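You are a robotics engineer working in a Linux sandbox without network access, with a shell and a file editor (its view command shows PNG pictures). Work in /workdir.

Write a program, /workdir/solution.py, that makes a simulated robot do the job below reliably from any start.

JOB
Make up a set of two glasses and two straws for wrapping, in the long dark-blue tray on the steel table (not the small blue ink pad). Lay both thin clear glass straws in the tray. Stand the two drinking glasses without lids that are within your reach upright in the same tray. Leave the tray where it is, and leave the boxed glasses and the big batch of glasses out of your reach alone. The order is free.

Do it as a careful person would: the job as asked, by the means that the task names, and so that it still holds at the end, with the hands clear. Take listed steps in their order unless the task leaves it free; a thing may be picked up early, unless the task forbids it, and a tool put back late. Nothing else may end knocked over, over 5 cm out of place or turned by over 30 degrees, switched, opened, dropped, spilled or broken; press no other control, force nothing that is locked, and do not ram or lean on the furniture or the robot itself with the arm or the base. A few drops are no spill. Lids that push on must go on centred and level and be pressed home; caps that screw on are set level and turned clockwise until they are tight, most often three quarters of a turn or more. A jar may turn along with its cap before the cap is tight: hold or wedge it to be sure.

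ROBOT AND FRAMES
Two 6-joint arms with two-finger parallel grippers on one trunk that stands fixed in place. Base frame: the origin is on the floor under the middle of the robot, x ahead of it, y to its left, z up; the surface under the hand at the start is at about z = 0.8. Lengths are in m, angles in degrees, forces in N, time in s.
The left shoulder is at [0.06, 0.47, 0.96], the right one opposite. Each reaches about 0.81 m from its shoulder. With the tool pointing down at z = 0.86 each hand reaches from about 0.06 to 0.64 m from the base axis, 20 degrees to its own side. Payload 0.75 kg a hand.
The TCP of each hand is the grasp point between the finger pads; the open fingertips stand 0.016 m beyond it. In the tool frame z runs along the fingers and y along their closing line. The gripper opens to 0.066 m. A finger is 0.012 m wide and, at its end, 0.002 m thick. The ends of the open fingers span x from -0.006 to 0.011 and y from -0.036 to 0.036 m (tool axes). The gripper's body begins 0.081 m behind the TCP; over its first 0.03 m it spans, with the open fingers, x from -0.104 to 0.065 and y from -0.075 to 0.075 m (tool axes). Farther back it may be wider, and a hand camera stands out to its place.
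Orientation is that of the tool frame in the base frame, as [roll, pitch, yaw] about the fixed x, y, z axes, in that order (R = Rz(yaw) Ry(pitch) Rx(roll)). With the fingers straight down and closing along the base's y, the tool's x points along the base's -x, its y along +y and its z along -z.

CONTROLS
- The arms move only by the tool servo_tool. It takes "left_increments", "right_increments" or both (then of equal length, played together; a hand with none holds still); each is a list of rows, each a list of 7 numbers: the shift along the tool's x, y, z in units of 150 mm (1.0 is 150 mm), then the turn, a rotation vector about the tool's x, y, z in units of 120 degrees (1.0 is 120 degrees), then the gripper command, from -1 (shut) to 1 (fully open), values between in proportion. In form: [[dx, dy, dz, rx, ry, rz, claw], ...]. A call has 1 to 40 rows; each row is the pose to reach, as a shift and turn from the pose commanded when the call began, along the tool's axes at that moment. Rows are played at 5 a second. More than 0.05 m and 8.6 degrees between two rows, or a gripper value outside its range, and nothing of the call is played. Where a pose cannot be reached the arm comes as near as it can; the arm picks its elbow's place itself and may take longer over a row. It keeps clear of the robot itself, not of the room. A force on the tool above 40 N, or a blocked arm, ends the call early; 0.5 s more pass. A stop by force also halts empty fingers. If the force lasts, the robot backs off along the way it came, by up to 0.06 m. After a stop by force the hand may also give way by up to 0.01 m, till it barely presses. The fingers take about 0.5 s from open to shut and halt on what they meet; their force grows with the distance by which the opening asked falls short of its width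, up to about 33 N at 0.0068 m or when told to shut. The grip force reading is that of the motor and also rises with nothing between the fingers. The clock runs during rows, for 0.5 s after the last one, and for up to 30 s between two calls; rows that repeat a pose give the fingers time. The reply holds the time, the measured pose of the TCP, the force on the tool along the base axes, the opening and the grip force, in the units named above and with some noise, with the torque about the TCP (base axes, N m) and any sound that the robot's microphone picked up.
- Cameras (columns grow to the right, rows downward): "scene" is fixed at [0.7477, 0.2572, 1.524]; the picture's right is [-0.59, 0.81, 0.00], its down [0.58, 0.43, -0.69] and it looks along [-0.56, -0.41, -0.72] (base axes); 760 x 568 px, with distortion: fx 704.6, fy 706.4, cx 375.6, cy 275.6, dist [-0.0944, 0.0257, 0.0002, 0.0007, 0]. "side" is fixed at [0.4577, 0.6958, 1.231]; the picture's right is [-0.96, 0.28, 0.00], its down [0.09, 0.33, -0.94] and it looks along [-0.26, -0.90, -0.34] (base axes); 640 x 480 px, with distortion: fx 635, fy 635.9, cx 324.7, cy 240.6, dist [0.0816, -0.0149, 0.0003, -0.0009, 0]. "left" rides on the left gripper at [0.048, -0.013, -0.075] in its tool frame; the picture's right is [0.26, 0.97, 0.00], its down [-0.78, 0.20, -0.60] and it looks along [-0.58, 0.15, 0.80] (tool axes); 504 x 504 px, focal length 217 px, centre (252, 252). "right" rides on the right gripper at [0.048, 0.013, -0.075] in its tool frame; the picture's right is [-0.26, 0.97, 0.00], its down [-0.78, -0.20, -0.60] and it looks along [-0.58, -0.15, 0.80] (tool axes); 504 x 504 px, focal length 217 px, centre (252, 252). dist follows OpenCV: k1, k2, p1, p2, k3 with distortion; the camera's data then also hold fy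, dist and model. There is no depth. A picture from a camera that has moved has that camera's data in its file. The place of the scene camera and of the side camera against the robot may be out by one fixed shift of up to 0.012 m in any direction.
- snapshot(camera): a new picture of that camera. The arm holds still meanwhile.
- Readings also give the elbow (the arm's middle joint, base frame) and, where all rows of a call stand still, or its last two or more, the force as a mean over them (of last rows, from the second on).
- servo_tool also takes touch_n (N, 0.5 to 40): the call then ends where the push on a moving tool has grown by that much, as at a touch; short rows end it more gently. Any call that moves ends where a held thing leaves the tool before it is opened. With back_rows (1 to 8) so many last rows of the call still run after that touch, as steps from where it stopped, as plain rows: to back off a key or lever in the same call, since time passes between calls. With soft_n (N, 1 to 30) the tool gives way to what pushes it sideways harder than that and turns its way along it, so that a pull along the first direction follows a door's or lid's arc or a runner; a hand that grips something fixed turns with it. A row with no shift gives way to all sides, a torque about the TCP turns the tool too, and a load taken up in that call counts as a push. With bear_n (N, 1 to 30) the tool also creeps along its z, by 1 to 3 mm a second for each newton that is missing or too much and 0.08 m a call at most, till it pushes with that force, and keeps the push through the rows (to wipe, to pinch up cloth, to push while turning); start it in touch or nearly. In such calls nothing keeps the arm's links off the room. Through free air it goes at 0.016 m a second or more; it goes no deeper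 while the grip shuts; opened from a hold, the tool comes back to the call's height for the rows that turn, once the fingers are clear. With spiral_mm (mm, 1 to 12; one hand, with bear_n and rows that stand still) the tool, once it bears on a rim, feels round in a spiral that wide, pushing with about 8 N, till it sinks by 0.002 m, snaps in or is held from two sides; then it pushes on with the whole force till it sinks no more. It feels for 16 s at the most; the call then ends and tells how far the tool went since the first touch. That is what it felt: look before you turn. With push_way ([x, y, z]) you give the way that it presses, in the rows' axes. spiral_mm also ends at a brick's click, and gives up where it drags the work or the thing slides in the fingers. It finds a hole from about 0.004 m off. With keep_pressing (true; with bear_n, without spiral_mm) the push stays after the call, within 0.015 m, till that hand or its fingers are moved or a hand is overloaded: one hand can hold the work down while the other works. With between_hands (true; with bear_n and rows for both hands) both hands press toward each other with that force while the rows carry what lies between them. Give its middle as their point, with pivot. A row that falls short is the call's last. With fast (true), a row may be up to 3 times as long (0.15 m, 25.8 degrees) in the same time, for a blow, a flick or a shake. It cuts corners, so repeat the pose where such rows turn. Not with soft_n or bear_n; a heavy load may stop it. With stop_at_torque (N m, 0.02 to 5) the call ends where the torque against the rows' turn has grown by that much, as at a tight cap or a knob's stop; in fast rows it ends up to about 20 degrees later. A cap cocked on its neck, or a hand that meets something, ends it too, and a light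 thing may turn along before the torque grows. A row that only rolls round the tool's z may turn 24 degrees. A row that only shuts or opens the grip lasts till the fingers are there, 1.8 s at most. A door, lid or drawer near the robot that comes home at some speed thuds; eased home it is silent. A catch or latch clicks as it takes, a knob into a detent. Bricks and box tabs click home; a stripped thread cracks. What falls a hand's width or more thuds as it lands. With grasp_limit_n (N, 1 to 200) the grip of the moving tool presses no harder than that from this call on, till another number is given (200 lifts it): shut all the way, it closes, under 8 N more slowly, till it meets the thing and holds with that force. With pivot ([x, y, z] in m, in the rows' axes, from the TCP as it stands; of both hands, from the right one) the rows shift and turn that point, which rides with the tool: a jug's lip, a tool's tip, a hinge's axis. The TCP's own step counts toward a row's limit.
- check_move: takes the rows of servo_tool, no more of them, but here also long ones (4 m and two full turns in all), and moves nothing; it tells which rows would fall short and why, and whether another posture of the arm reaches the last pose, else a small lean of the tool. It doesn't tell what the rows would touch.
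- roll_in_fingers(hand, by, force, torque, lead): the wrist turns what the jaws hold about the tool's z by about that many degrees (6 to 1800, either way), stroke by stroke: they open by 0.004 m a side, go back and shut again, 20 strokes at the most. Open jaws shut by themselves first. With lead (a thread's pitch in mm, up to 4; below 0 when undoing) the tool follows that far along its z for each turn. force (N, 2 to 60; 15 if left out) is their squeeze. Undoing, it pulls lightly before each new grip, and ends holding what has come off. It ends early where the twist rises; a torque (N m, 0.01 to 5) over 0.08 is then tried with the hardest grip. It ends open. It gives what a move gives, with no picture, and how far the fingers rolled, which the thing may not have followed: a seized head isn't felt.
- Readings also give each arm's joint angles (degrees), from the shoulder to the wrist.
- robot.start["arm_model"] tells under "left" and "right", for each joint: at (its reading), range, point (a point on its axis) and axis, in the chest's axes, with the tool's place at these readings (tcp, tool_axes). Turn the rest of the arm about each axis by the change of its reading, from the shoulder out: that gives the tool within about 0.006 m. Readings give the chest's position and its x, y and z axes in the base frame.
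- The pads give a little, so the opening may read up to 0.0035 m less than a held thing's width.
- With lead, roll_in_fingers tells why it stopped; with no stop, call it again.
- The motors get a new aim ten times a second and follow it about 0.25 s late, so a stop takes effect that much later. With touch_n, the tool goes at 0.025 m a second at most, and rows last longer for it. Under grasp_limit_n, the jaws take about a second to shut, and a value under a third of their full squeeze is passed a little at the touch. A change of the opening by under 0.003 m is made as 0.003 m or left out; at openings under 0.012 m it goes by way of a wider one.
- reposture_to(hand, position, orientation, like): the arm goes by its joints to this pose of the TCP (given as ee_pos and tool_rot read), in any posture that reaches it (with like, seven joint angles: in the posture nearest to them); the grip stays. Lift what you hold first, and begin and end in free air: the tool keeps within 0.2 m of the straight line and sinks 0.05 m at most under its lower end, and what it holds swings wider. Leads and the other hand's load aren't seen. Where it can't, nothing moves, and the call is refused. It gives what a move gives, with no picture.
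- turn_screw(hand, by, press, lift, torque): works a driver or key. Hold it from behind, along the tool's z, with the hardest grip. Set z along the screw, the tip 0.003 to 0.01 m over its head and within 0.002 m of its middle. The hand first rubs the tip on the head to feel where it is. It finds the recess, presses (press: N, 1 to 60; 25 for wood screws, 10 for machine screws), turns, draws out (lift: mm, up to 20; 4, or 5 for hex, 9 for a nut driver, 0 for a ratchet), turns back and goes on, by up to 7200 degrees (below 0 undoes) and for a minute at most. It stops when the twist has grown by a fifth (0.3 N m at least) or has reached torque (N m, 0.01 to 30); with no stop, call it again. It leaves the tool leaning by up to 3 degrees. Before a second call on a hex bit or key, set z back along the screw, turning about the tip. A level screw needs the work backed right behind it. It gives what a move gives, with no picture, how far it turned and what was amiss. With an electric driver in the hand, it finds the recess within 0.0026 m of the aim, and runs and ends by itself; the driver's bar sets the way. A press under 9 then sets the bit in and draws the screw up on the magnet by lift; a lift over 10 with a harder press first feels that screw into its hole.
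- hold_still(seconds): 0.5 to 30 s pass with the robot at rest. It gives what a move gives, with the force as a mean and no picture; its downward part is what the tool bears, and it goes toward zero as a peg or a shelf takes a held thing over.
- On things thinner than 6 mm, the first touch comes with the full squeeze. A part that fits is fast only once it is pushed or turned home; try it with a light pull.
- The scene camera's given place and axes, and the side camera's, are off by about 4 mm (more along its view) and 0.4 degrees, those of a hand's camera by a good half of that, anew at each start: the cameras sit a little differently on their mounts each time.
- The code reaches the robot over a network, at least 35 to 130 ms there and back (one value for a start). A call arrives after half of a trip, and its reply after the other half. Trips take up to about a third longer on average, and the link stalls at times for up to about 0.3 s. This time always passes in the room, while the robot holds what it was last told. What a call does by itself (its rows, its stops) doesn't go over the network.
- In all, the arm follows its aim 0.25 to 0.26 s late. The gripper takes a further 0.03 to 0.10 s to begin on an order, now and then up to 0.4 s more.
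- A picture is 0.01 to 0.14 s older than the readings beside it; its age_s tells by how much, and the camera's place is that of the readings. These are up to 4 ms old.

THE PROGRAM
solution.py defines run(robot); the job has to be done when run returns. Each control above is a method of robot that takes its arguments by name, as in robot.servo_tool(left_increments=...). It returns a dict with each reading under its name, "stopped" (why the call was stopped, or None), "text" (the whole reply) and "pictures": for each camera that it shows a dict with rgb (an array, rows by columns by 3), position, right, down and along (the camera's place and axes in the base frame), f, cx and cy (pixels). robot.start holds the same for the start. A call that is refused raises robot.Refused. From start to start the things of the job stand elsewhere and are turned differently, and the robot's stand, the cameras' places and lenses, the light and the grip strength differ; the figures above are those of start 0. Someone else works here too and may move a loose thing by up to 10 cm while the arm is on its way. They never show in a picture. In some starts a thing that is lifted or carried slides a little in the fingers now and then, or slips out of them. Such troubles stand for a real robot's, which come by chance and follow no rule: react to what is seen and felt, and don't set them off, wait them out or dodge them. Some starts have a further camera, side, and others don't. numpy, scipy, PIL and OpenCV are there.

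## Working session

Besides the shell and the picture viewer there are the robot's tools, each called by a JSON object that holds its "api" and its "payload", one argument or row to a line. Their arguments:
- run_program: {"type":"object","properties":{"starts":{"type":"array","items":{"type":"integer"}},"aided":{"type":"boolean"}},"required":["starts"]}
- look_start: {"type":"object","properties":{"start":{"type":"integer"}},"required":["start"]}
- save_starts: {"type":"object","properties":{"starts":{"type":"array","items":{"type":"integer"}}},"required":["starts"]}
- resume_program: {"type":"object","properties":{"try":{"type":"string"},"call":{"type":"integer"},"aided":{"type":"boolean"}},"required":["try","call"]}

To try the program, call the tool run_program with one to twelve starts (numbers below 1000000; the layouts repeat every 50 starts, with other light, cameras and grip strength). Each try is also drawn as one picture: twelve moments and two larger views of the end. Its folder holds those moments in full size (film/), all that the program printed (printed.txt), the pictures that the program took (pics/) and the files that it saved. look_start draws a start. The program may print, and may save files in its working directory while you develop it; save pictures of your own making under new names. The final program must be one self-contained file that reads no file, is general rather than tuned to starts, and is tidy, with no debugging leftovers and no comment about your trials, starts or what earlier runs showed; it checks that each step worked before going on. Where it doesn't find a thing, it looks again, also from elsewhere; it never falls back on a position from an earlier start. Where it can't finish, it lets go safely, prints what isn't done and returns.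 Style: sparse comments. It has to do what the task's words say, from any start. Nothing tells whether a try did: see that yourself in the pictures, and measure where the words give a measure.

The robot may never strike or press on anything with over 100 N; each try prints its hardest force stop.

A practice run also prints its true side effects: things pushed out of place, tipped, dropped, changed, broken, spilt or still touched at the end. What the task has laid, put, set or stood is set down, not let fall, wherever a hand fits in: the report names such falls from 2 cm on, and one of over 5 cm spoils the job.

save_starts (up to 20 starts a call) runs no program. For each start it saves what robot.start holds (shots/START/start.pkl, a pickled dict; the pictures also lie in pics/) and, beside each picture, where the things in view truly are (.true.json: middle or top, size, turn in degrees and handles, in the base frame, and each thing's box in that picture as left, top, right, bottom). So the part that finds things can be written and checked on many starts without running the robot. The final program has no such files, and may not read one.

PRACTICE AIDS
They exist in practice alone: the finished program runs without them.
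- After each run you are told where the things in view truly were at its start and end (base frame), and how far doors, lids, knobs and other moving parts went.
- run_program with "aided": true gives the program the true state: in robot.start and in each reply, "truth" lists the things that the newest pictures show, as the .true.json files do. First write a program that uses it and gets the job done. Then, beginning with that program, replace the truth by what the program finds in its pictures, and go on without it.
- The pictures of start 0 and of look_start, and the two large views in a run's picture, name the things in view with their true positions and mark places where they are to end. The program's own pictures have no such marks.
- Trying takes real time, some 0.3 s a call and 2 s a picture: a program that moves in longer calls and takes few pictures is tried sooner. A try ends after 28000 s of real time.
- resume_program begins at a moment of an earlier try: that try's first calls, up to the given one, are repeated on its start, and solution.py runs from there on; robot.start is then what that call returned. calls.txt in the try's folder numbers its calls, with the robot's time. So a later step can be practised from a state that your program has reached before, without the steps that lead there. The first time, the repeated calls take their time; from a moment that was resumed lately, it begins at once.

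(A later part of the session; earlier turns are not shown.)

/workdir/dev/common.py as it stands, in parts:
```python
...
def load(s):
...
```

```bash
cd /workdir; cat src/c_calib.py src/d_find.py
```

```text
# ---------------------------------------------------------------- calibration

JOINT_SPREAD = np.radians([1.2, 0.7, 0.7, 3.5, 2.0, 2.5])
MOUNT_SPREAD = np.r_[[0.002] * 3, np.radians([0.3] * 3)]
STAND_SPREAD = np.r_[[0.009] * 3, np.radians([0.5] * 3)]
VIEW_SPREAD = np.r_[[0.0004] * 3, np.radians([0.08] * 3)]


class Rig:
    """What is known of the arms' joint offsets and of how the cameras sit."""

    def __init__(self, start):
        self.chain = {hand: Chain(start, hand) for hand in HANDS}
        self.mount = {hand: np.linalg.inv(read_pose(start, hand)) @ camera_pose(start["pictures"][hand])
                      for hand in HANDS}
        self.offset = {hand: np.zeros(6) for hand in HANDS}
        self.slip = {name: np.zeros(6) for name in start["pictures"]}

    def view(self, name, picture, opening=FULL_OPENING):
        view = View(name, picture)
        if name in HANDS:
            view.q = self.chain[name].joints(view.given @ np.linalg.inv(self.mount[name]))
            for side in (-1, 1):
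                view.hide(finger_corners(side, opening), self.mount[name])
        self.place(view)
        return view

    def camera_on(self, hand):
        return self.mount[hand] @ nudge(self.slip[hand])

    def place(self, view):
        if view.name in HANDS:
            view.tool = self.chain[view.name].tool(view.q + self.offset[view.name])
            view.T = view.tool @ self.camera_on(view.name)
        else:
            view.T = view.given @ nudge(self.slip[view.name])

    def fit(self, views, rough, learn=False, reaches=(24, 20, 14, 9, 6, 4, 3, 3)):
        """Fits the tray, and with learn the rig, to the tray's outline; gives it and the share that agrees."""
        names = list(self.slip)
        known = np.array([*self.offset.values(), *self.slip.values()]) * (not learn)
        doubt = [JOINT_SPREAD] * 2 + [MOUNT_SPREAD if name in HANDS else STAND_SPREAD for name in names]
        spread = np.r_[0.03, 0.03, 0.3, np.ravel(doubt) * (1 if learn else 1e-6),
                       np.tile(VIEW_SPREAD * (1 if learn else 2), len(views))]
        x = np.zeros(len(spread))
        blocks, columns = x[3:].reshape(-1, 6), np.arange(3, len(x)).reshape(-1, 6)

        def apply():
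            self.offset = dict(zip(HANDS, known[:2] + blocks[:2]))
            self.slip = dict(zip(names, known[2:] + blocks[2:len(known)]))
            for view, own in zip(views, blocks[-len(views):]):
                self.place(view)
                view.T = view.T @ nudge(own)
            return rough @ flat_pose(*x[:3], 0)

        tray = apply()
        for reach in reaches:
            matches = [tray_edges(view, tray, reach) for view in views]
            for _ in range(3):
                H, g = np.diag(spread ** -2.0), x / spread ** 2
                agreed = 0
                for view, own, (local, found, normals) in zip(views, columns[-len(views):], matches):
                    miss, rows = edge_rows(view, carried(tray, local), found, normals)
                    agreed += np.sum(np.abs(miss) < 1.2)
                    used = [np.arange(3), columns[2 + names.index(view.name)], own]
                    moves = [frame_twists(tray)[:, [0, 1, 5]], -frame_twists(view.T), -frame_twists(view.T)]
                    if view.name in HANDS:
                        points, axes, _ = self.chain[view.name].links(view.q + self.offset[view.name])
                        used.append(columns[HANDS.index(view.name)])
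                        moves.append(-twists(points, axes))
                    used, J = np.concatenate(used), rows @ np.hstack(moves)
                    weight = (3 / reach) ** 2 / (1 + (miss / (reach / 4)) ** 2) ** 2
                    H[np.ix_(used, used)] += J.T @ (J * weight[:, None])
                    g[used] += J.T @ (weight * miss)
                x -= np.linalg.solve(H, g)
                tray = apply()
        in_sight = sum(v.sees(v.project(carried(tray, tray_outline(within(tray, v.eye))[0]))).sum() for v in views)
        return tray, agreed / (in_sight + 5)


# ---------------------------------------------------------------- straws and glasses

def best_fit(score, candidates, rounds=6):
    """The best of the candidate rows, improved by ever closer trials around the leaders."""
    random = np.random.default_rng(0)
    for _ in range(rounds):
        values = np.concatenate([score(candidates[k:k + 3000]) for k in range(0, len(candidates), 3000)])
        leaders = candidates[np.argsort(-values)[:24]]
        steps = random.normal(size=(400, len(leaders))) @ (leaders - leaders.mean(0)) / len(leaders) ** 0.5
        candidates = np.r_[leaders, leaders[random.integers(6, size=400)] + steps * random.uniform(0, 1, (400, 1))]
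    return leaders[0], values.max()


def lattice(*axes):
    return np.stack(np.meshgrid(*axes, indexing="ij"), -1).reshape(-1, len(axes))


def around(centre, reach, count):
    return centre + np.random.default_rng(0).uniform(-1, 1, (count, len(reach))) * reach


class Chart:
    """What several views show of a level patch, on a grid in the patch's frame."""

    def __init__(self, views, frame, half, step=0.0015):
        self.frame, self.half, self.step = frame, np.array(half), step
        self.xy = np.stack(np.meshgrid(*[np.arange(-h, h, step) for h in half]), -1)
        self.points = carried(frame, np.dstack([self.xy, np.zeros(self.xy.shape[:2])]))
        lines, weight, tint, grey, looks = 0, 0, 0, 0, 1e-3
        for view in views:
            uv = view.project(self.points)
            found, bright = sample_complex(view.lines, uv), sample(view.grey, uv)
            normal = np.stack([np.cos(np.angle(found) / 2), np.sin(np.angle(found) / 2)], -1)
            down, right = (np.sum(np.gradient(uv, axis=k) * normal, -1) * (0.001 / step) for k in (0, 1))
            sharp = view.sees(uv) * (bright < 240) * np.minimum(np.hypot(right, down), 1)
            lines = lines - sharp * np.abs(found) * np.exp(2j * np.arctan2(down, right))
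            weight, tint = weight + sharp, tint + sharp * sample(view.blue, uv)
            grey, looks = grey + view.sees(uv) * bright, looks + view.sees(uv)
        self.grey = grey / looks
        self.tint = smooth((tint / (weight + 1e-3)).astype(np.float32), 1.5)
        self.known = (weight / (weight + 0.3)).astype(np.float32)
        self.lines = channels(lines / (weight + 0.3))

    def ignore(self, mask):
        self.known[mask] = self.lines[mask] = 0

    @cached_property
    def busy(self):
        """Where stains, crumbs and opaque things change the brightness or the colour."""
        shade = np.abs(gradient(smooth(np.log(self.grey + 10), 1.2)))
        busy = (shade > 0.045) | (np.abs(gradient(self.tint)) > 0.007)
        return cv2.morphologyEx(busy.astype(np.uint8), cv2.MORPH_CLOSE, np.ones((9, 9), np.uint8)) > 0

    def inside(self, frame, half):
        return (np.abs(within(frame, self.points)[..., :2]) < half).all(-1)

    def evidence(self, spots, directions):
        """How strongly lines run in these directions at these spots (both complex), and how well that is known."""
        uv = (channels(spots) + self.half) / self.step
        return (sample_complex(self.lines, uv) * np.conj(directions) ** 2).real, sample(self.known, uv)

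    def straw_profile(self, rows, along, across):
        direction = np.exp(1j * rows[:, 2, None, None])
        spots = (rows[:, 0] + 1j * rows[:, 1])[:, None, None] + direction * (along[:, None] + 1j * np.array(across))
        return self.evidence(spots, direction)

    def straw(self, candidates, limits=np.inf):
        """The likeliest straw (x, y, angle): its pose, the strength of its lines and the share of it in sight."""
        along = np.arange(-0.1225, 0.125, 0.005)
        on = np.abs(along) < STRAW_HALF

        def excess(rows):
            lines, known = self.straw_profile(rows, along, (-0.003, 0, 0.003, -0.011, 0.011))
            return lines[..., :3].mean(-1) - np.maximum(lines[..., 3:], 0).mean(-1), known[..., 1]

        def score(rows):
            lines, known = excess(rows)
            gain = np.minimum(lines, 0.5) - 0.12 * known
            stray = np.sum((rows / limits) ** 2, 1) * 0.1 + 100 * (np.abs(rows) > limits).any(1)
            return gain[:, on].sum(1) - np.maximum(gain[:, ~on], 0).sum(1) - stray

        if len(candidates) > 3000:
            quick = np.concatenate([self.straw_profile(part, along[on][1::3], (0,))[0].sum((1, 2))
                                    for part in np.array_split(candidates, 20)])
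            candidates = candidates[np.argsort(-quick)[:3000]]
        row, _ = best_fit(score, candidates)
        lines, known = (v[0, on] for v in excess(row[None]))
        return self.frame @ flat_pose(*row, 0), lines.sum() / (known.sum() + 3), known.mean()

    def ring(self, candidates, radius):
        """The likeliest ring (x, y): its middle and the strength of its lines."""
        spokes = np.exp(2j * np.pi * np.arange(36) / 36)

        def score(rows):
            lines, known = self.evidence((rows @ [1, 1j])[:, None] + radius * spokes, 1j * spokes)
            return lines.sum(1) / (known.sum(1) + 6)

        row, strength = best_fit(score, candidates, 3)
        return carried(self.frame, np.r_[row, 0]), strength


WORK_MIDDLE, WORK_HALF = (0.41, 0.04), (0.26, 0.36)


def work_chart(views, z):
    return Chart(views, flat_pose(*WORK_MIDDLE, 0, z), WORK_HALF)


def table_front(chart):
    rise = np.median(chart.grey[:, 6:] - chart.grey[:, :-6], 0)[:110]
    return chart.points[0, rise.argmax() + 3, 0]


def find_straws(chart, tray, count):
    """Poses of the likeliest straws, with their strengths."""
    chart.ignore((smooth(chart.busy.astype(np.float32), 1.5) > 0.15) & ~chart.inside(tray, TRAY_HALF))
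    chart.ignore(chart.points[..., 0] < table_front(chart) + 0.005)
    candidates = lattice(*[np.arange(-h + 0.04, h - 0.04, 0.005) for h in chart.half], np.radians(np.arange(0, 180, 4)))
    found = []
    for _ in range(count):
        straw, strength, share = chart.straw(candidates)
        found.append((straw, strength * min(1, share / 0.5)))
        chart.ignore(chart.inside(straw, (STRAW_HALF + 0.005, 0.009)))
    return found


def refit_straw(views, straw, reach, turn):
    """A straw near a guess, in the guess's own plane: pose, strength and share in sight."""
    chart = Chart(views, straw, (0.13 + reach[0], 0.02 + reach[1] + 0.1 * turn), 0.001)
    return chart.straw(around(0, (*reach, turn), 3000), (*reach, turn))


def find_glasses(chart, count):
    """Middles of the likeliest rims, with their strengths."""
    candidates = lattice(*[np.arange(-h + 0.03, h - 0.03, 0.003) for h in chart.half])
    found = []
    for _ in range(count):
        found.append(chart.ring(candidates, RIM_R))
        chart.ignore(np.linalg.norm(chart.points - found[-1][0], axis=-1) < GLASS_R + 0.004)
    return found


def edge_strength(field, uv, normals):
    return (sample_complex(field, uv) * (normals @ [1, -1j]) ** 2).real


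def glass_outline(rims, axes, eye):
    """For many glasses at once: points and tangents of the rim and of the outline, and how far that stands out."""
    rims, axes = rims[:, None], axes[:, None]
    off = eye - rims - np.sum((eye - rims) * axes, -1, keepdims=True) * axes
    near, far = unit(off), np.linalg.norm(off, axis=-1, keepdims=True)
    beside = np.cross(axes, near)

    def spoke(angle):
        return near * np.cos(angle) + beside * np.sin(angle)

    ring = spoke(np.linspace(-np.pi, np.pi, 60, endpoint=False)[:, None])
    grazing = np.arccos(np.minimum(GLASS_R / far, 1))
    foot = spoke(grazing * np.linspace(-1, 1, 12)[:, None])
    depths = np.tile(np.linspace(0.04, 0.135, 7), 2)[:, None]
    sides = spoke(grazing * np.repeat([-1, 1], 7)[:, None])
    body = rims + np.concatenate([GLASS_R * foot - (GLASS_HEIGHT - 0.004) * axes, GLASS_R * sides - depths * axes], 1)
    tangents = np.concatenate([np.cross(axes, foot), axes + 0 * sides], 1)
    return (rims + RIM_R * ring, np.cross(axes, ring)), (body, tangents), np.clip(4 * far[:, 0, 0] / GLASS_R - 4.4, 0, 1)


def fit_glass(sights, rim, axis, reach, lean):
    """The glass near a guess in (view, camera pose) pairs: middle of the rim, axis, and strength of the rim."""
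    tips = np.linalg.svd(axis[None])[2][1:]
    spread = np.r_[reach, lean, lean]

    def outline_score(rows, fields, bead):
        ring_sum, body_sum, seen = 0, 0, 0
        for (view, T), field in zip(sights, fields):
            ring, body, distinct = glass_outline(rim + rows[:, :3], unit(axis + rows[:, 3:] @ tips), T[:3, 3])
            uv, normals = view.across(*ring, T)
            width = bead * view.focal[0] / np.linalg.norm(ring[0] - T[:3, 3], axis=-1, keepdims=True)
            ring_sum += sum(edge_strength(field, uv + k * width * normals, normals) for k in (-1, 1)).mean(1) / 2
            seen += view.sees(uv).mean(1)
            body_sum += distinct * edge_strength(field, *view.across(*body, T)).mean(1)
        return (ring_sum + 0.5 * body_sum) / len(sights), ring_sum / (seen + 0.1)

    rows = np.r_[around(0, spread, 2500), around(0, spread / 4, 500)]
    for blur, bead, shrink in ((5, 0, (0.003, 0.04)), (2, RIM_BEAD, (0.001, 0.025)), (0.6, RIM_BEAD, (0, 0))):
        fields = [smooth(view.edges, blur) for view, _ in sights]
        row, _ = best_fit(lambda r: outline_score(r, fields, bead)[0] - 0.01 * np.sum((r / spread) ** 2, 1), rows)
        rows = around(row, np.minimum(np.repeat(shrink, (3, 2)), spread), 1000)
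    return rim + row[:3], unit(axis + row[3:] @ tips), outline_score(row[None], fields, RIM_BEAD)[1][0]
```

```bash
cd /workdir; cat src/m_motion.py dev/lib.py dev/tap.py dev/exp5.py dev/t_find.py dev/common.py
```

```text
# ---------------------------------------------------------------- moving the arms

FRICTION = np.radians([0.08, 0.85, 0.35, 0.05, 0.22, 0.1])
SHOULDER_SAG = np.radians(2.2)  # per metre that the hand is out


class Trouble(Exception):
    """A step did not work; the things have to be looked at afresh."""


def gap(T0, T1):
    """Distance and angle between two poses."""
    cosine = (np.sum(T0[:3, :3] * T1[:3, :3]) - 1) / 2
    return np.linalg.norm(T1[:3, 3] - T0[:3, 3]), np.arccos(np.clip(cosine, -1, 1))


def posed(stance):
    return pose(stance[:3], pointing_down(*stance[3:]))


def along_path(stances, stride, turn, gently=False):
    """Poses along a path of stances, at most about a stride or a turn apart."""
    steps = np.diff(stances, axis=0)
    spans = np.maximum(np.linalg.norm(steps[:, :3], axis=1) / stride, np.linalg.norm(steps[:, 3:], axis=1) / turn)
    marks = np.r_[0, np.cumsum(spans + 1e-6)]
    count = np.arange(np.ceil(marks[-1]) + 2 * (gently and marks[-1] > 1))
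    pace = np.minimum(np.minimum(count, count[::-1]) + 1, 3 if gently else 1)
    times = np.cumsum(pace) / pace.sum() * marks[-1]
    return [posed(s) for s in np.array([np.interp(times, marks, column) for column in np.transpose(stances)]).T]


class Arm:
    """Moves one hand to true poses, allowing for its joints' offsets, sag and friction."""

    def __init__(self, robot, rig, hand):
        self.robot, self.rig, self.hand, self.chain = robot, rig, hand, rig.chain[hand]
        self.side = 1 if hand == "left" else -1
        self.aperture, self.load = FULL_OPENING, None
        self.take(robot.start)
        self.commanded = self.chain.tool(self.q + 0.7 * self.sag(self.q))
        self.way, self.bias = np.zeros(6), np.zeros(3)

    def take(self, reply):
        self.stopped = reply.get("stopped")
        self.q = self.chain.joints(read_pose(reply, self.hand))
        self.opening = reply[self.hand + "_opening"]

    @property
    def pose(self):
        return self.chain.tool(self.q + self.rig.offset[self.hand])

    def joints(self, T):
        return self.chain.joints(T) - self.rig.offset[self.hand]

    def stance(self, T):
        """Position, yaw, pitch and roll, with the yaw inside the wrist's range."""
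        yaw, roll, rest = Rotation.from_matrix(T[:3, :3]).as_euler("ZXY")
        turn = self.joints(T)[0]
        return np.r_[T[:3, 3], turn + wrap(yaw - turn), wrap(np.pi - rest), roll]

    def strain(self, T):
        """How awkward a pose is; infinite where the arm can't take it."""
        _, lean, elbow, twist, wrist, roll = np.degrees(self.joints(T))
        if not (lean < 79 and 17 < elbow < 150 and abs(twist) < 110 and 12 < wrist < 122 and abs(roll) < 165):
            return np.inf
        return max(0, 50 - elbow) ** 2 / 300 + max(0, wrist - 108) / 10 + max(0, abs(roll) - 140) / 20

    def sag(self, q):
        return np.array([0, -SHOULDER_SAG * (self.chain.upper * np.sin(q[1]) + self.chain.fore), 0, 0, 0, 0])

    def play(self, commands, **options):
        """Sends commanded poses; False where a call ended early."""
        claw = float(np.clip(2 * self.aperture / FULL_OPENING - 1, -1, 1))
        while commands:
            rows, last = [], self.commanded
            while commands and len(rows) < 40:
                distance, angle = gap(last, commands[0])
                parts = np.ceil(max(distance / 0.048, angle / np.radians(8.3)))
                step = np.linalg.inv(last) @ commands[0]
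                last = commands.pop(0) if parts <= 1 else last @ nudge(np.r_[step[:3, 3], rotation_vector(step[:3, :3])] / parts)
                step = np.linalg.inv(self.commanded) @ last
                rows.append(np.r_[step[:3, 3] / 0.15, np.degrees(rotation_vector(step[:3, :3])) / 120, claw].tolist())
            self.take(self.robot.servo_tool(**{self.hand + "_increments": rows}, **options))
            self.commanded = last
            if self.stopped:
                self.commanded, self.way = self.chain.tool(self.q), np.zeros(6)
                return False
        return True

    def follow(self, *path, speed):
        commands, before = [], self.q
        stances = [self.stance(T) for T in (self.pose, *path)]
        for T in along_path(stances, speed / 5, np.radians(min(6.4, 52 * speed)), gently=True):
            q = before + wrap(self.joints(shifted(T, self.bias)) - before)
            self.way = np.clip(self.way + (q - before) / np.radians(0.06), -1, 1) if commands else self.way
            commands.append(self.chain.tool(q + self.sag(q) + FRICTION * self.way))
            before = q
        return self.play(commands + commands[-1:])

    def move(self, *path, speed=0.18):
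        """Goes through free air, and learns from what it falls short by."""
        if not self.follow(*path, speed=speed):
            raise Trouble(f"the {self.hand} arm was stopped: {self.stopped}")
        miss = (path[-1] - self.pose)[:3, 3]
        if np.linalg.norm(miss) > 0.02:
            raise Trouble(f"the {self.hand} arm is held up")
        self.bias = np.clip(self.bias + 0.7 * miss, -0.006, 0.006)

    def settle(self, T, tolerance=0.0013):
        for _ in range(3):
            if gap(self.pose, T)[0] > tolerance:
                self.move(T, speed=0.05)

    def grip(self, aperture, rows=4, **options):
        self.aperture = aperture
        return self.play([self.commanded] * rows, **options)


import glob,pickle,sys
exec(''.join(open(f).read() for f in sorted(glob.glob('/workdir/src/[a-y]_*.py'))))
from sheet import loadlog,sheet
np.set_printoptions(suppress=True,linewidth=200,precision=2)
def run_views(run,rig=None):
    log=loadlog(run);rig=rig or Rig(log[0][2]);V=[];last=None
    for i,(n,kw,r) in enumerate(log):
        if 'left_opening' in r:last=r
        for c,p in r.get('pictures',{}).items():
            v=rig.view(c,p,last.get(c+'_opening',0));v.truth=r.get('truth');v.index=i;v.tag=kw.get('tag');v.reply=last;V.append(v)
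    return rig,V,log
def truth(V,name):
    out={}
    for v in V:
        for t in v.truth or []:
            if t['name']==name and 'centre' in t: out[tuple(t['centre'])]=t
    return list(out.values())
def show(v,gamma=.7): return (255*(v.rgb[...,::-1]/255)**gamma).astype(np.uint8).copy()
def dots(im,uv,col,k=1):
    for p in uv:
        if np.abs(p).max()<5000: cv2.circle(im,tuple((((p+.5)*k-.5)*16).astype(int)),12,col,-1,cv2.LINE_AA,4)
RUNS=[f'007_start{s}' for s in(0,5,6,10,16,17,20,25,31,35)]
def calibrated(run,count=None):
    rig,V,log=run_views(run);n=len(log[0][2]['pictures']);sub=V[n:][:count];tray,ag=rig.calibrate(sub,find_tray(sub))
    t=truth(V[:n+3],'straw tray')[0];ty=np.arctan2(tray[1,0],tray[0,0])
    G=tray@np.linalg.inv(flat_pose(*t['centre'][:2],ty+wrap(np.radians(t['yaw'])-ty,np.pi)))
    for v in V[n+len(sub):]:rig.place(v)
    return rig,V,sub,tray,G
def draw_glass(v,T,rim,axis):
    im=show(v)
    for pts,tan in glass_outline(rim[None],axis[None],T[:3,3]):dots(im,v.project(pts[0],T),(0,255,0))
    return im
import pickle
class Tap:
    def __init__(s,robot):
        s.robot=robot;s.start=robot.start;s.Refused=robot.Refused;s.log=[('start',{},s.strip(robot.start))];s.last=robot.start;s.tag=''
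    def strip(s,r):
        r=dict(r);r['pictures']={c:{k:(v if k!='rgb' else cv2.imencode('.png',v)[1]) for k,v in p.items()} for c,p in r.get('pictures',{}).items()}
        return r
    def __getattr__(s,name):
        def f(**kw):
            r=getattr(s.robot,name)(**kw);s.log.append((name,dict(kw,tag=s.tag),s.strip(r)));s.last=r;return r
        return f
    def save(s): pickle.dump(s.log,open('log.pkl','wb'))
    def true(s,name): return [t for t in s.last.get('truth',[]) if t['name']==name and 'centre' in t]
np.set_printoptions(suppress=True,linewidth=200,precision=1)
SURVEY = ((0.23, 0.26, 1.04, -100, 15, 30), (0.36, 0.13, 1.05, -150, -10, -5), (0.29, 0.18, 1.03, -90, -25, 15),
          (0.21, 0.21, 1.03, -90, -20, 30), (0.34, 0.0, 1.03, -30, 25, 20), (0.36, 0.09, 1.03, 60, -25, -15),
          (0.23, 0.08, 1.05, 70, -20, -25), (0.33, 0.15, 1.03, -20, 0, -30))
def run(robot):
    R=Tap(robot);D=np.radians
    try:
        rig=Rig(R.start);arms={h:Arm(R,rig,h) for h in HANDS}
        park={h:pose([.24,.42*a.side,1.1],pointing_down(D(-35*a.side))) for h,a in arms.items()}
        for h,a in arms.items():
            T=a.pose;T[2,3]=max(T[2,3],1.03);a.move(T,park[h],speed=.2)
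        for c in R.start['pictures']:
            if c not in HANDS:R.snapshot(camera=c)
        for h,a in arms.items():
            s=a.side
            for x,y,z,yaw,pitch,roll in SURVEY:
                T=pose([x,s*y,z],pointing_down(*D([s*yaw,pitch,s*roll])))
                if not a.move(T,speed=.2):print('stop',a.reply['stopped'])
                R.snapshot(camera=h)
            a.move(park[h],speed=.2)
        print(a.reply['clock'])
    finally:R.save()
from lib import *
import time
for run in sys.argv[1:] or RUNS:
    rig,V,sub,tray,G=calibrated(run);t0=time.time();Gi=np.linalg.inv(G);o=''
    ch=work_chart(sub,TABLE+STRAW_R);front=table_front(ch)
    for T,s in find_straws(ch,tray,3):
        T=Gi@T;t=min(truth(V,'glass straw'),key=lambda t:np.linalg.norm(T[:3,3]-t['centre']));E=np.linalg.inv(flat_pose(*t['centre'][:2],np.radians(t['yaw'])))@T
        o+=f" {s:.2f} ({E[0,3]*1000:4.0f} {E[1,3]*1000:4.1f} {np.degrees(wrap(np.arctan2(E[1,0],E[0,0]),np.pi)):4.1f})"
    o+=' |'
    for p,s in find_glasses(work_chart(sub,TABLE+GLASS_HEIGHT),3):
        p=carried(Gi,p);t=min(truth(V,'drinking glass'),key=lambda t:np.linalg.norm(p-t['centre']));o+=f" {s:.2f} {((p-t['centre'])[:2]*1000).round(1)}"
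    print(run[4:],round(front,3),o,round(time.time()-t0,1))
import pickle, json, glob, os, numpy as np
def load(s):
    d=pickle.load(open(f'/workdir/shots/{s}/start.pkl','rb'))
    th={}
    for f in sorted(glob.glob(f'/workdir/shots/{s}/pics/*.true.json')):
        for t in json.load(open(f))['things']:
            key=(t['name'],tuple(t.get('centre',t.get('top'))))
            th[key]=t
    return d,list(th.values())
```

```bash
cd /workdir/dev; sed -i 's/rig.calibrate(sub,find_tray(sub))/rig.fit(sub,find_tray(sub),learn=True)/; s/for pts,tan in glass_outline(rim\[None\],axis\[None\],T\[:3,3\])/for pts,tan in glass_outline(rim[None],axis[None],T[:3,3])[:2]/' lib.py
sed -i 's/    ch=work_chart(sub,TABLE+STRAW_R);/    for v in sub:hide_walls(v,tray)\n    ch=work_chart(sub,TABLE+STRAW_R);/' t_find.py; time python t_find.py; cat exp3.py exp4.py exp6.py expbase.py; cat sheet.py pics.py; ls /workdir /workdir/tries 2>/dev/null | head -60
```

```text
start0 0.206  0.45 (   6  0.6  0.7) 0.32 (   6 -0.2  2.4) 0.05 ( -12 -152.7 -88.1) | 0.49 [ 0.7 -1.5] 0.40 [ 1.  -1.5] 0.10 [6.7 4.8] 6.6
start5 0.209  0.47 (   1  0.3  0.1) 0.41 (  -6  2.2 -0.4) 0.00 (  64 48.8 -12.8) | 0.48 [2.  0.7] 0.46 [-0.1  0.9] 0.18 [339.3 143. ] 7.4
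start6 0.213  0.44 (  -3  1.1 -2.2) 0.39 (   2  0.6 -0.0) 0.15 ( 353 254.0  2.9) | 0.48 [-2.2  3.3] 0.44 [0.6 0.5] 0.09 [ 5.2 -9.5] 6.5
start10 0.204  0.40 (  -0  1.4  0.1) 0.43 (   8 -0.9 -0.6) 0.05 (  77 -161.7 -78.9) | 0.48 [-0.8 -3.2] 0.46 [2.8 0.9] 0.11 [-4.5  4.6] 6.7
start16 0.209  0.50 (  -1  0.6  0.5) 0.51 (  -4  0.7 -0.1) 0.02 (  99 94.3 15.7) | 0.52 [0.7 2.1] 0.50 [ 0.  -2.3] 0.18 [238.4 217.5] 7.0
start17 0.257  0.44 (   9 -0.3 -0.2) 0.39 ( -10 -0.2  1.3) 0.17 (-275 116.1 -9.2) | 0.42 [ 1.8 -1. ] 0.41 [-1.3  2. ] 0.09 [-9.2  3.6] 6.4
start20 0.257  0.48 (  14 -2.6 -1.2) 0.46 (  -7  1.7 -0.0) 0.18 ( 136 60.1 45.7) | 0.48 [0.3 0.9] 0.44 [ 1.9 -0.3] 0.11 [-7.  -5.8] 6.5
start25 0.252  0.38 (   5 -0.3 -1.3) 0.32 (  -1 -0.2  1.0) 0.15 (-347 -105.1 -33.6) | 0.42 [3.1 5. ] 0.42 [-1.4 -0.3] 0.11 [-2.8 -3.9] 6.4
start31 0.254  0.38 (  -9  0.5  0.2) 0.38 (  11 -1.1 -0.1) 0.08 (-326 -143.5 -11.7) | 0.44 [ 0.6 -0.6] 0.41 [1.4 1.8] 0.12 [-3.8 -7.8] 7.7
start35 0.251  0.43 (   7 -0.4  0.8) 0.45 (  -7 -0.4  1.3) 0.13 ( 235 -112.4 -36.9) | 0.50 [ 2.6 -1. ] 0.51 [-0.7 -2.5] 0.12 [ 6.9 -6.6] 5.9
def okq(arm,T,bend=30):
    q=np.degrees(arm.chain.joints(T));return bend<q[2]<140 and 18<q[4]<118 and abs(q[5])<160 and abs(q[3])<100
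def body(R):
    rig=Rig(R.start);arms={h:Arm(R,rig,h) for h in HANDS};rng=np.random.default_rng(1);D=np.radians
    tt=R.true('straw tray')[0];tc=np.array(tt['centre'])
    def snap(c): return rig.view(c,R.snapshot(camera=c)['pictures'][c],arms[c].opening if c in arms else 0)
    def go(a,T,tag='',settle=False,**kw):
        R.tag=tag;n=len(R.log);a.move(T,**kw);e=(a.pose-T)[:3,3]*1000
        if settle:a.settle(T)
        if tag:print(len(R.log)-1,tag,'err',e,(a.pose-T)[:3,3]*1000,len(R.log)-n,'F',a.reply[a.hand+'_ft_force'],'op',a.opening,a.reply['stopped'],np.degrees(a.q).round())
    park={h:pose([.24,.33*a.side,1.12],pointing_down(D(-35*a.side))) for h,a in arms.items()}
    for h,a in arms.items():
        T=a.pose;T[2,3]=max(T[2,3],1.03);a.move(T,park[h])
    V=[snap('scene'),snap('side')]
    for h,a in arms.items():
        n=0;s=a.side
        while n<7:
            p=np.array([rng.uniform(.2,.48),tc[1]+s*rng.uniform(-.05,.25),rng.uniform(.995,1.05)])
            T=pose(p,pointing_down(-s*D(rng.uniform(-50,150)),D(rng.uniform(-25,30)),D(rng.uniform(-25,25))))
            if T[2,2]>-.8 or gap(a.pose,T)[1]>2.2 or not all(okq(a,blend(a.pose,T,f)) for f in np.linspace(.2,1,9)): continue
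            c=carried(np.linalg.inv(T@rig.mount[h]),tc)
            if c[2]<.1 or not -.8<c[1]/c[2]<-.3 or abs(c[0]/c[2])>.6: continue
            go(a,T);V.append(snap(h));n+=1
        a.move(pose([.26,.2*s,1.08],pointing_down(D(-50*s))),park[h])
    tray,ag=rig.calibrate(V,find_tray(V));print(ag,{h:np.degrees(rig.offset[h]) for h in HANDS})
    ty=np.arctan2(tray[1,0],tray[0,0]);Tt=flat_pose(*tc[:2],ty+wrap(D(tt['yaw'])-ty,np.pi));G=tray@np.linalg.inv(Tt);print('gauge',(tray-Tt)[:3,3]*1000)
    def rep(tag):
        tt=R.true('straw tray');Ti=np.linalg.inv(Tt)
        print('  ',tag,[(t['name'][-5:],(carried(Ti,np.array(t['centre']))*1000).round().tolist(),t['yaw'],t['tilt']) for n in('glass straw','drinking glass','straw tray') for t in R.true(n) if n!='straw tray' or np.abs(np.array(t['centre'])-tc).max()>0])
    TIP=np.array([.005,0,.016])
    def at(p,Rm,tip=TIP):return pose(p-Rm@tip,Rm)
    a=arms['left'];snap('scene')
    straws=sorted(R.true('glass straw'),key=lambda t:-t['centre'][0])
    for t,wall,roll,pitch in zip(straws,(1,-1),(20,0),(15,15)):
        c=carried(G,np.array(t['centre']));yaw=-np.pi/2+wrap(D(t['yaw'])+np.pi/2,np.pi);Rm=pointing_down(yaw,D(pitch));c[2]=TABLE
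        a.aperture=.032;go(a,at(c+[0,0,.2],Rm));snap('left');go(a,at(c+[0,0,.08],Rm),'s pre');snap('left');go(a,at(c+[0,0,.02],Rm),'s low',True);snap('left')
        for z in(.008,.004,0,-.004):
            go(a,at(c+[0,0,z],Rm),f's z{z}',speed=.03,free=False) if z==.008 else a.play([shifted(a.commanded,[0,0,-.004])]*2)
            print('     tip z',round((carried(a.pose,TIP)[2]-TABLE)*1000,1),a.reply['left_ft_force'])
        a.grip(0,6,grasp_limit_n=15);print('grip',a.opening,a.reply['left_gripper_force']);rep('gripped')
        held=carried(np.linalg.inv(a.pose),c+[0,0,.004]);held[1]=0;print(held*1000)
        go(a,shifted(a.pose,[0,0,.04]),'lift',speed=.05);snap('left');rep('lifted')
        yaw2=-np.pi/2+wrap(ty+np.pi/2,np.pi);out=heading(yaw2+np.pi/2)*wall
        p=tray[:3,3]+out*(.044 if roll else .038)+[0,0,.007];Rm=pointing_down(yaw2,D(pitch),D(roll*wall))
        go(a,at(p+[0,0,.035],Rm,held),'over',True,speed=.08);snap('left');rep('over')
        go(a,at(p+[0,0,.012],Rm,held),'in',True,speed=.04);snap('left')
        go(a,at(p-[0,0,.003],Rm,held),'down',speed=.03,free=False);rep('down')
        a.grip(.014);print(a.opening);rep('opened');snap('left');snap('scene')
        go(a,shifted(a.pose,[0,0,.04]),'up',speed=.04);rep('up');snap('left');a.aperture=.066;go(a,shifted(a.pose,[-.03,.03,.15]));snap('left');rep('away')
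    for h,pitch in(('left',10),('right',35)):
        a=arms[h];s=a.side;t=max(R.true('drinking glass'),key=lambda t:s*t['centre'][1]);c=carried(G,np.array(t['centre']));c[2]=TABLE+GLASS_HEIGHT
        p=tray[:3,3]+heading(ty)*np.sign(np.sin(ty))*s*.06+[0,0,.003+GLASS_HEIGHT]
        def hand(c,dz,yaw):
            Rm=pointing_down(yaw,D(pitch));return at(c+heading(yaw-s*np.pi/2)*-.0315+[0,0,dz-.012],Rm,np.array([.005,0,.001]))
        yaw=-s*D(60)
        a.aperture=.036;go(a,hand(c,.1,yaw));snap(h);go(a,hand(c,.045,yaw),'g pre',True);snap(h);go(a,hand(c,0,yaw),'g in',True,speed=.05);snap(h);rep('in')
        a.grip(0,6,grasp_limit_n=200);print('grip',a.opening,a.reply[h+'_gripper_force'],a.reply['text'][-80:]);rep('gripped');snap(h)
        go(a,hand(c,.04,yaw),'lift',True,speed=.04);rep('lifted');snap(h);snap('scene');snap('side')
        go(a,hand(p,.035,yaw),'over',True,speed=.08);rep('over');snap(h)
        go(a,hand(p,.012,yaw),'in',True,speed=.04);rep('in');snap(h)
        go(a,hand(p,-.004,yaw),'down',speed=.03,free=False);rep('down')
        a.grip(.03);rep('opened');go(a,hand(p,.06,yaw),'up',speed=.05);rep('up');snap(h);a.aperture=.066
        a.move(pose([.3,.2*s,1.08],pointing_down(D(-50*s))),park[h]);snap('scene')
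def run(robot):
    R=Tap(robot)
    try: body(R)
    finally: R.save()
def body(R,x):
    for h in HANDS:
        a=x.arms[h];s=a.side
        def glass():
            t=max(R.true('drinking glass'),key=lambda t:s*t['centre'][1]);return carried(x.G,np.array(t['centre'])),t['tilt']
        first=True
        for depth,pitch in((27,10),(27,0),(40,0),(40,10),(40,25),(27,25),(50,10),(18,10),(40,35))[::1 if h=='left' else -2]:
            c,tilt=glass()
            if tilt>5:break
            w=c-a.chain.shoulder;yaw=np.arctan2(w[1],w[0])-s*D(30);c[2]=TABLE+GLASS_HEIGHT
            def hand(dz):
                Rm=pointing_down(yaw,D(pitch));m=(depth/1000)/2
                return at(c+heading(yaw-s*np.pi/2)*-.0315+[0,0,dz-m*np.cos(D(pitch))],Rm,np.array([.005,0,.016-m]))
            a.aperture=.03;R.tag=f'{depth} {pitch}'
            if first:x.go(a,hand(.12));first=False
            x.go(a,hand(depth/1000+.012),True)
            c2,_=glass()
            if np.linalg.norm((c2-c)[:2])>.003:
                print('moved');c[:2]=c2[:2];x.go(a,hand(depth/1000+.012),True)
            x.go(a,hand(0),True,speed=.05)
            def st():
                g,t=glass();return f'{(g-c+[0,0,.074])*1000} t{t} op{a.opening*1000:.1f} dz{(a.pose-hand(0))[2,3]*1000:.0f}'
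            o=st();a.grip(0,6);o+=' | '+st()
            ok=x.go(a,hand(.025),speed=.04);o+=' | '+st();x.snap(h)
            if ok:
                a.move(shifted(hand(.025),[0,.04,0]),hand(.025),speed=.08);o+=' | '+st()
            x.go(a,hand(-.003),speed=.03,free=False);a.grip(.03);o+=' | '+st();x.go(a,hand(depth/1000+.025),speed=.06)
            print(h,depth,pitch,o)
        a.move(shifted(a.pose,[0,0,.06]),x.park[h])
def run(robot):
    R=Tap(robot);D=np.radians;rng=np.random.default_rng(0)
    try:
        rig=Rig(R.start);arms={h:Arm(R,rig,h) for h in HANDS}
        park={h:pose([.24,.42*a.side,1.1],pointing_down(D(-35*a.side))) for h,a in arms.items()}
        for h,a in arms.items():
            a.commanded=a.chain.tool(a.q-D([0,.65,0,0,0,0]));a.bias[:]=0
            T=a.pose;T[2,3]=max(T[2,3],1.03);a.move(T,park[h],speed=.2,free=False)
        a=arms['left'];n=0
        while n<45:
            if n%3==0:T=pose([rng.uniform(.24,.46),rng.uniform(-.05,.25),rng.uniform(1.0,1.04)],pointing_down(D(rng.uniform(-100,0)),D(rng.uniform(-5,25)),D(rng.uniform(-15,15))));sp=rng.choice([.08,.2])
            else:T=shifted(a.pose,unit(rng.normal(size=3))*(.02,.004)[n%3-1]);sp=.05
            if not D(15)<a.chain.joints(T)[2]:continue
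            n+=1;R.tag=f'm {sp}';a.move(T,speed=sp,free=False);R.tag='h';R.log[-1][1]['goal']=a.chain.joints(T)
            for _ in range(3):a.play([a.commanded])
    finally:R.save()
D=np.radians
TIP=np.array([.005,0,.016])
def at(p,Rm,tip=TIP):return pose(p-Rm@tip,Rm)
class X:
    def __init__(s,R):
        s.R=R;s.rig=rig=Rig(R.start);C=CAL[min(CAL,key=lambda k:np.abs(np.array(k)-R.start['left_ee_pos']).sum())]
        rig.offset={h:np.array(v) for h,v in C['offset'].items()};rig.slip={h:np.array(v) for h,v in C['slip'].items()};s.tray=np.array(C['tray']);s.G=np.array(C['G'])
        s.arms={h:Arm(R,rig,h) for h in HANDS}
        s.park={h:pose([.24,.33*a.side,1.12],pointing_down(D(-35*a.side))) for h,a in s.arms.items()}
        for h,a in s.arms.items():
            T=a.pose;T[2,3]=max(T[2,3],1.03);a.move(T,s.park[h])
    def snap(s,c): return s.R.snapshot(camera=c)
    def go(s,a,T,settle=False,**kw):
        ok=a.move(T,**kw)
        if not ok: print('   STOP',a.reply['stopped'])
        if settle and ok:a.settle(T)
        return ok
def run(robot):
    R=Tap(robot)
    try: body(R,X(R))
    finally: R.save()
import pickle,sys,cv2,numpy as np
def loadlog(run):
    log=pickle.load(open(f'/workdir/runs/{run}/log.pkl','rb'))
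    for n,kw,r in log:
        for c,p in r.get('pictures',{}).items(): p['rgb']=cv2.imdecode(p['rgb'],1)
    return log
def sheet(ims,name,cols=4,size=480,gamma=1):
    T=[]
    for im in ims:
        h,w=im.shape[:2];k=size/max(h,w);t=np.zeros((size,size,3),np.uint8)
        r=cv2.resize(im,(int(w*k),int(h*k)),interpolation=cv2.INTER_AREA if k<1 else cv2.INTER_CUBIC);t[:r.shape[0],:r.shape[1]]=r;T.append(t)
    while len(T)%cols:T.append(T[0]*0)
    a=np.vstack([np.hstack(T[i:i+cols]) for i in range(0,len(T),cols)])
    if gamma!=1:a=(255*(a/255.)**gamma).astype(np.uint8)
    cv2.imwrite('/workdir/dev/'+name,a,[1,92])
if __name__=='__main__':
    log=loadlog(sys.argv[1])
    ims=[]
    for i,(n,kw,r) in enumerate(log):
        if i==0: continue
        for c,p in r.get('pictures',{}).items():
            im=p['rgb'][...,::-1].copy();cv2.putText(im,f"{i} {c} {kw.get('tag','')}",(5,20),0,.6,(0,255,255),1);ims.append(im)
    a=int(sys.argv[2]);b=int(sys.argv[3])
    print(len(ims));sheet(ims[a:b],'sheet.jpg',cols=int(sys.argv[4]) if len(sys.argv)>4 else 4,size=int(sys.argv[5]) if len(sys.argv)>5 else 480,gamma=.8)
from sheet import *
log=loadlog(sys.argv[1]);idx=[int(a) for a in sys.argv[2].split(',')];ims=[]
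for i in idx:
    for c,p in log[i][2]['pictures'].items():
        im=p['rgb'][...,::-1].copy();cv2.putText(im,f"{i} {c} {log[i][1].get('tag','')}",(5,20),0,.6,(0,255,255),1);ims.append(im)
sheet(ims,'sheet.jpg',cols=int(sys.argv[3]),size=int(sys.argv[4]),gamma=.7)
/workdir:
dev
pics
runs
shots
solution.py
src
start0
real	1m19.441s
user	1m24.753s
sys	0m1.492s
```

View /workdir/start0/pics/000_scene.png

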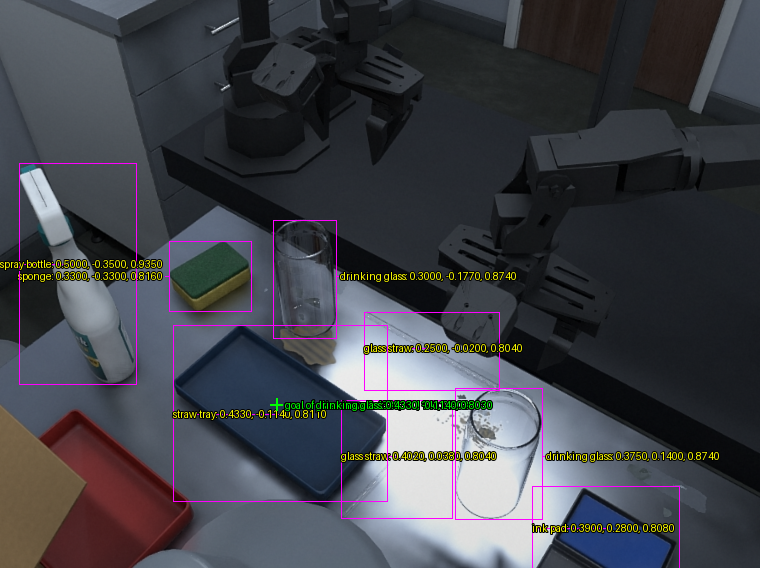

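View /workdir/start0/pics/000_side.png

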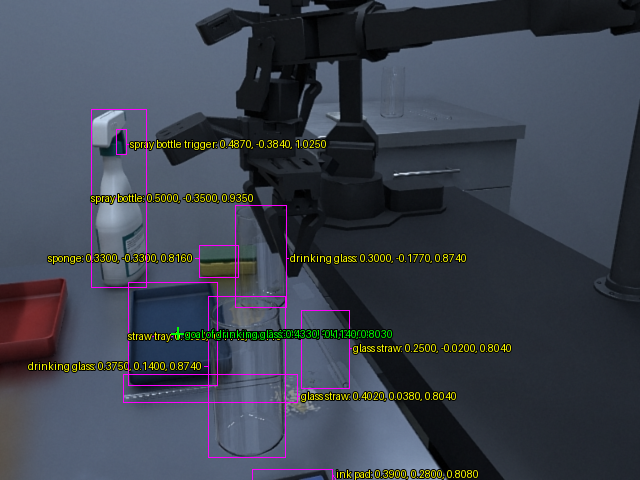

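```bash
cd /workdir/dev; cat reach.py lay2.py; python - <<'E'
from common import *
import collections
C=collections.defaultdict(list)
for s in range(40):
    d,th=load(s)
    for t in th:C[t['name']].append((t.get('centre',t.get('top')),t.get('size'),t.get('yaw')))
for k,v in C.items():
    P=np.array([a[0] for a in v]);print(k,len(v),P.min(0),P.max(0),v[0][1])
print(d.keys());print(d['arm_model']['left'])
E
```

```text
from lib import *
from common import load
D=np.radians
for s in range(40):
    d,th=load(s);ch={h:Chain(d,h) for h in HANDS}
    if s==0:print(ch['left'].upper,ch['left'].fore,ch['left'].hand,d['arm_model']['left']['range'])
    t=[t for t in th if t['name']=='straw tray' and 'centre' in t][0];c=np.array(t['centre']);ax=heading(D(t['yaw']));ax*=np.sign(ax[1]-.5*ax[0])
    def need(h,p,bend=30):
        C=ch[h];L=np.sqrt(C.upper**2+C.fore**2+2*C.upper*C.fore*np.cos(D(bend)));r=np.linalg.norm((p-C.shoulder)[:2])
        for pitch in range(0,45):
            dz=.951+.01-.006+C.hand*np.cos(D(pitch))-C.shoulder[2]
            if np.sqrt(L*L-dz*dz)+np.hypot(.0315,C.hand*np.sin(D(pitch)))>=r:return pitch
        return 99
    gl=sorted([np.array(t['centre']) for t in th if t['name']=='drinking glass'],key=lambda p:-p[1])
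    print(s,c[:2],t['yaw'],'L',[need('left',c+k*ax) for k in(.07,-.012,-.07)],'R',[need('right',c+k*ax) for k in(-.07,.012,.07)],'| glasses',[(need('left',g),need('right',g)) for g in gl])
from common import *
import cv2
tiles=[]
for s in range(40):
    d,th=load(s)
    im=np.full((300,380,3),255,np.uint8)
    def P(x,y): return (int(190-y*380),int(300-(x-0.05)*400)) if 0 else (int(190-y*400),int(300-(x-0.05)*400))
    for t in th:
        if 'centre' not in t or 'moves' in t: continue
        c=t['centre']
        if t['name']=='drinking glass': cv2.circle(im,P(*c[:2]),int(.036*400),(0,160,0),1); continue
        if 'size' in t:
            a=np.radians(t['yaw']);u=np.array([np.cos(a),np.sin(a)]);v=np.array([-u[1],u[0]])
            pts=[np.array(c[:2])+u*i*t['size'][0]/2+v*j*t['size'][1]/2 for i,j in[(1,1),(1,-1),(-1,-1),(-1,1)]]
        else: pts=[p[:2] for p in t['corners']]
        col={'straw tray':(200,0,0),'glass straw':(0,0,255)}.get(t['name'],(120,120,120))
        cv2.polylines(im,[np.array([P(*p) for p in pts])],True,col,1)
    cv2.putText(im,str(s)+(' side' if 'side' in d['pictures'] else ''),(5,15),0,.5,(0,0,0))
    cv2.circle(im,P(.06,.47),4,(0,0,0),-1);cv2.circle(im,P(.06,-.47),4,(0,0,0),-1)
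    cv2.rectangle(im,(0,0),(379,299),(0,0,0))
    tiles.append(im)
for k in range(2):
    cv2.imwrite(f'lay{k}.png',np.vstack([np.hstack(tiles[k*20+r*5:k*20+r*5+5]) for r in range(4)]))
for k in range(4):
    T=[cv2.resize(load(s)[0]['pictures']['scene']['rgb'][...,::-1],(640,478)) for s in range(k*9,k*9+9)]
    cv2.imwrite(f'scene{k}.jpg',np.vstack([np.hstack(T[r*3:r*3+3]) for r in range(3)]),[1,92])
glass straw 80 [ 0.233 -0.127  0.804] [0.402 0.195 0.804] [0.2, 0.008, 0.008]
straw tray 80 [ 0.4   -0.114  0.803] [0.531 0.132 0.811] [0.228, 0.108]
drinking glass 80 [ 0.232 -0.228  0.874] [0.516 0.291 0.874] [0.072, 0.07, 0.148]
ink pad 40 [0.39  0.28  0.808] [0.44  0.38  0.808] [0.11, 0.144, 0.016]
kitchen scale tare button 39 [0.514 0.255 0.819] [0.564 0.355 0.819] None
sponge 40 [ 0.33  -0.33   0.816] [ 0.38  -0.23   0.816] None
spray bottle trigger 33 [ 0.487 -0.385  1.025] [ 0.537 -0.284  1.025] None
rubber stamp 37 [0.4   0.41  0.837] [0.45  0.51  0.837] [0.056, 0.029, 0.074]
spray bottle 40 [ 0.5   -0.35   0.935] [ 0.55  -0.25   0.935] [0.111, 0.058, 0.27]
kitchen scale 25 [0.6   0.31  0.809] [0.65  0.41  0.809] [0.17, 0.22, 0.018]
long sample box flap 26 [ 0.712 -0.225  0.998] [ 0.762 -0.125  0.998] None
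reject tray 23 [ 0.655 -0.195  0.815] [ 0.705 -0.095  0.815] [0.2, 0.14, 0.03]
black plastic lid 20 [0.598 0.462 0.816] [0.675 0.562 0.882] [0.075, 0.075, 0.033]
dict_keys(['stopped', 'text', 'clock', 'left_ee_pos', 'left_tool_rot', 'left_ft_force', 'left_ft_torque', 'left_opening', 'left_gripper_force', 'left_joint angles', 'left_elbow', 'right_ee_pos', 'right_tool_rot', 'right_ft_force', 'right_ft_torque', 'right_opening', 'right_gripper_force', 'right_joint angles', 'right_elbow', 'chest position', 'chest axes', 'pictures', 'arm_model'])
{'at': [37.96, -3.67, 0.0, 88.09, -0.02, 96.07, 37.85], 'range': [[-175.0, 175.0], [-104.0, 70.0], [0.0, 0.0], [2.0, 178.0], [-175.0, 175.0], [-105.0, 126.0], [-175.0, 175.0]], 'point': [[0.06, 0.47, -0.048], [0.06, 0.47, 0.0], [0.06, 0.47, 0.0], [0.0917, 0.4452, 0.3032], [0.2487, 0.3228, 0.3226], [0.3271, 0.2616, 0.3323], [0.3264, 0.2622, 0.2276]], 'axis': [[0.0, 0.0, -1.0], [0.6151, 0.7884, 0.0], [0.0, 0.0, 0.0], [0.6151, 0.7884, 0.0], [-0.7847, 0.6122, -0.0972], [0.6151, 0.7884, 0.0003], [0.0066, -0.0056, 1.0]], 'slides': [False, False, False, False, False, False, False], 'tcp': [0.3259, 0.2627, 0.1326], 'tool_axes': [[-1.0, 0.001, 0.0059], [0.0011, 1.0, 0.0056], [-0.0058, 0.0056, -1.0]]}
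```

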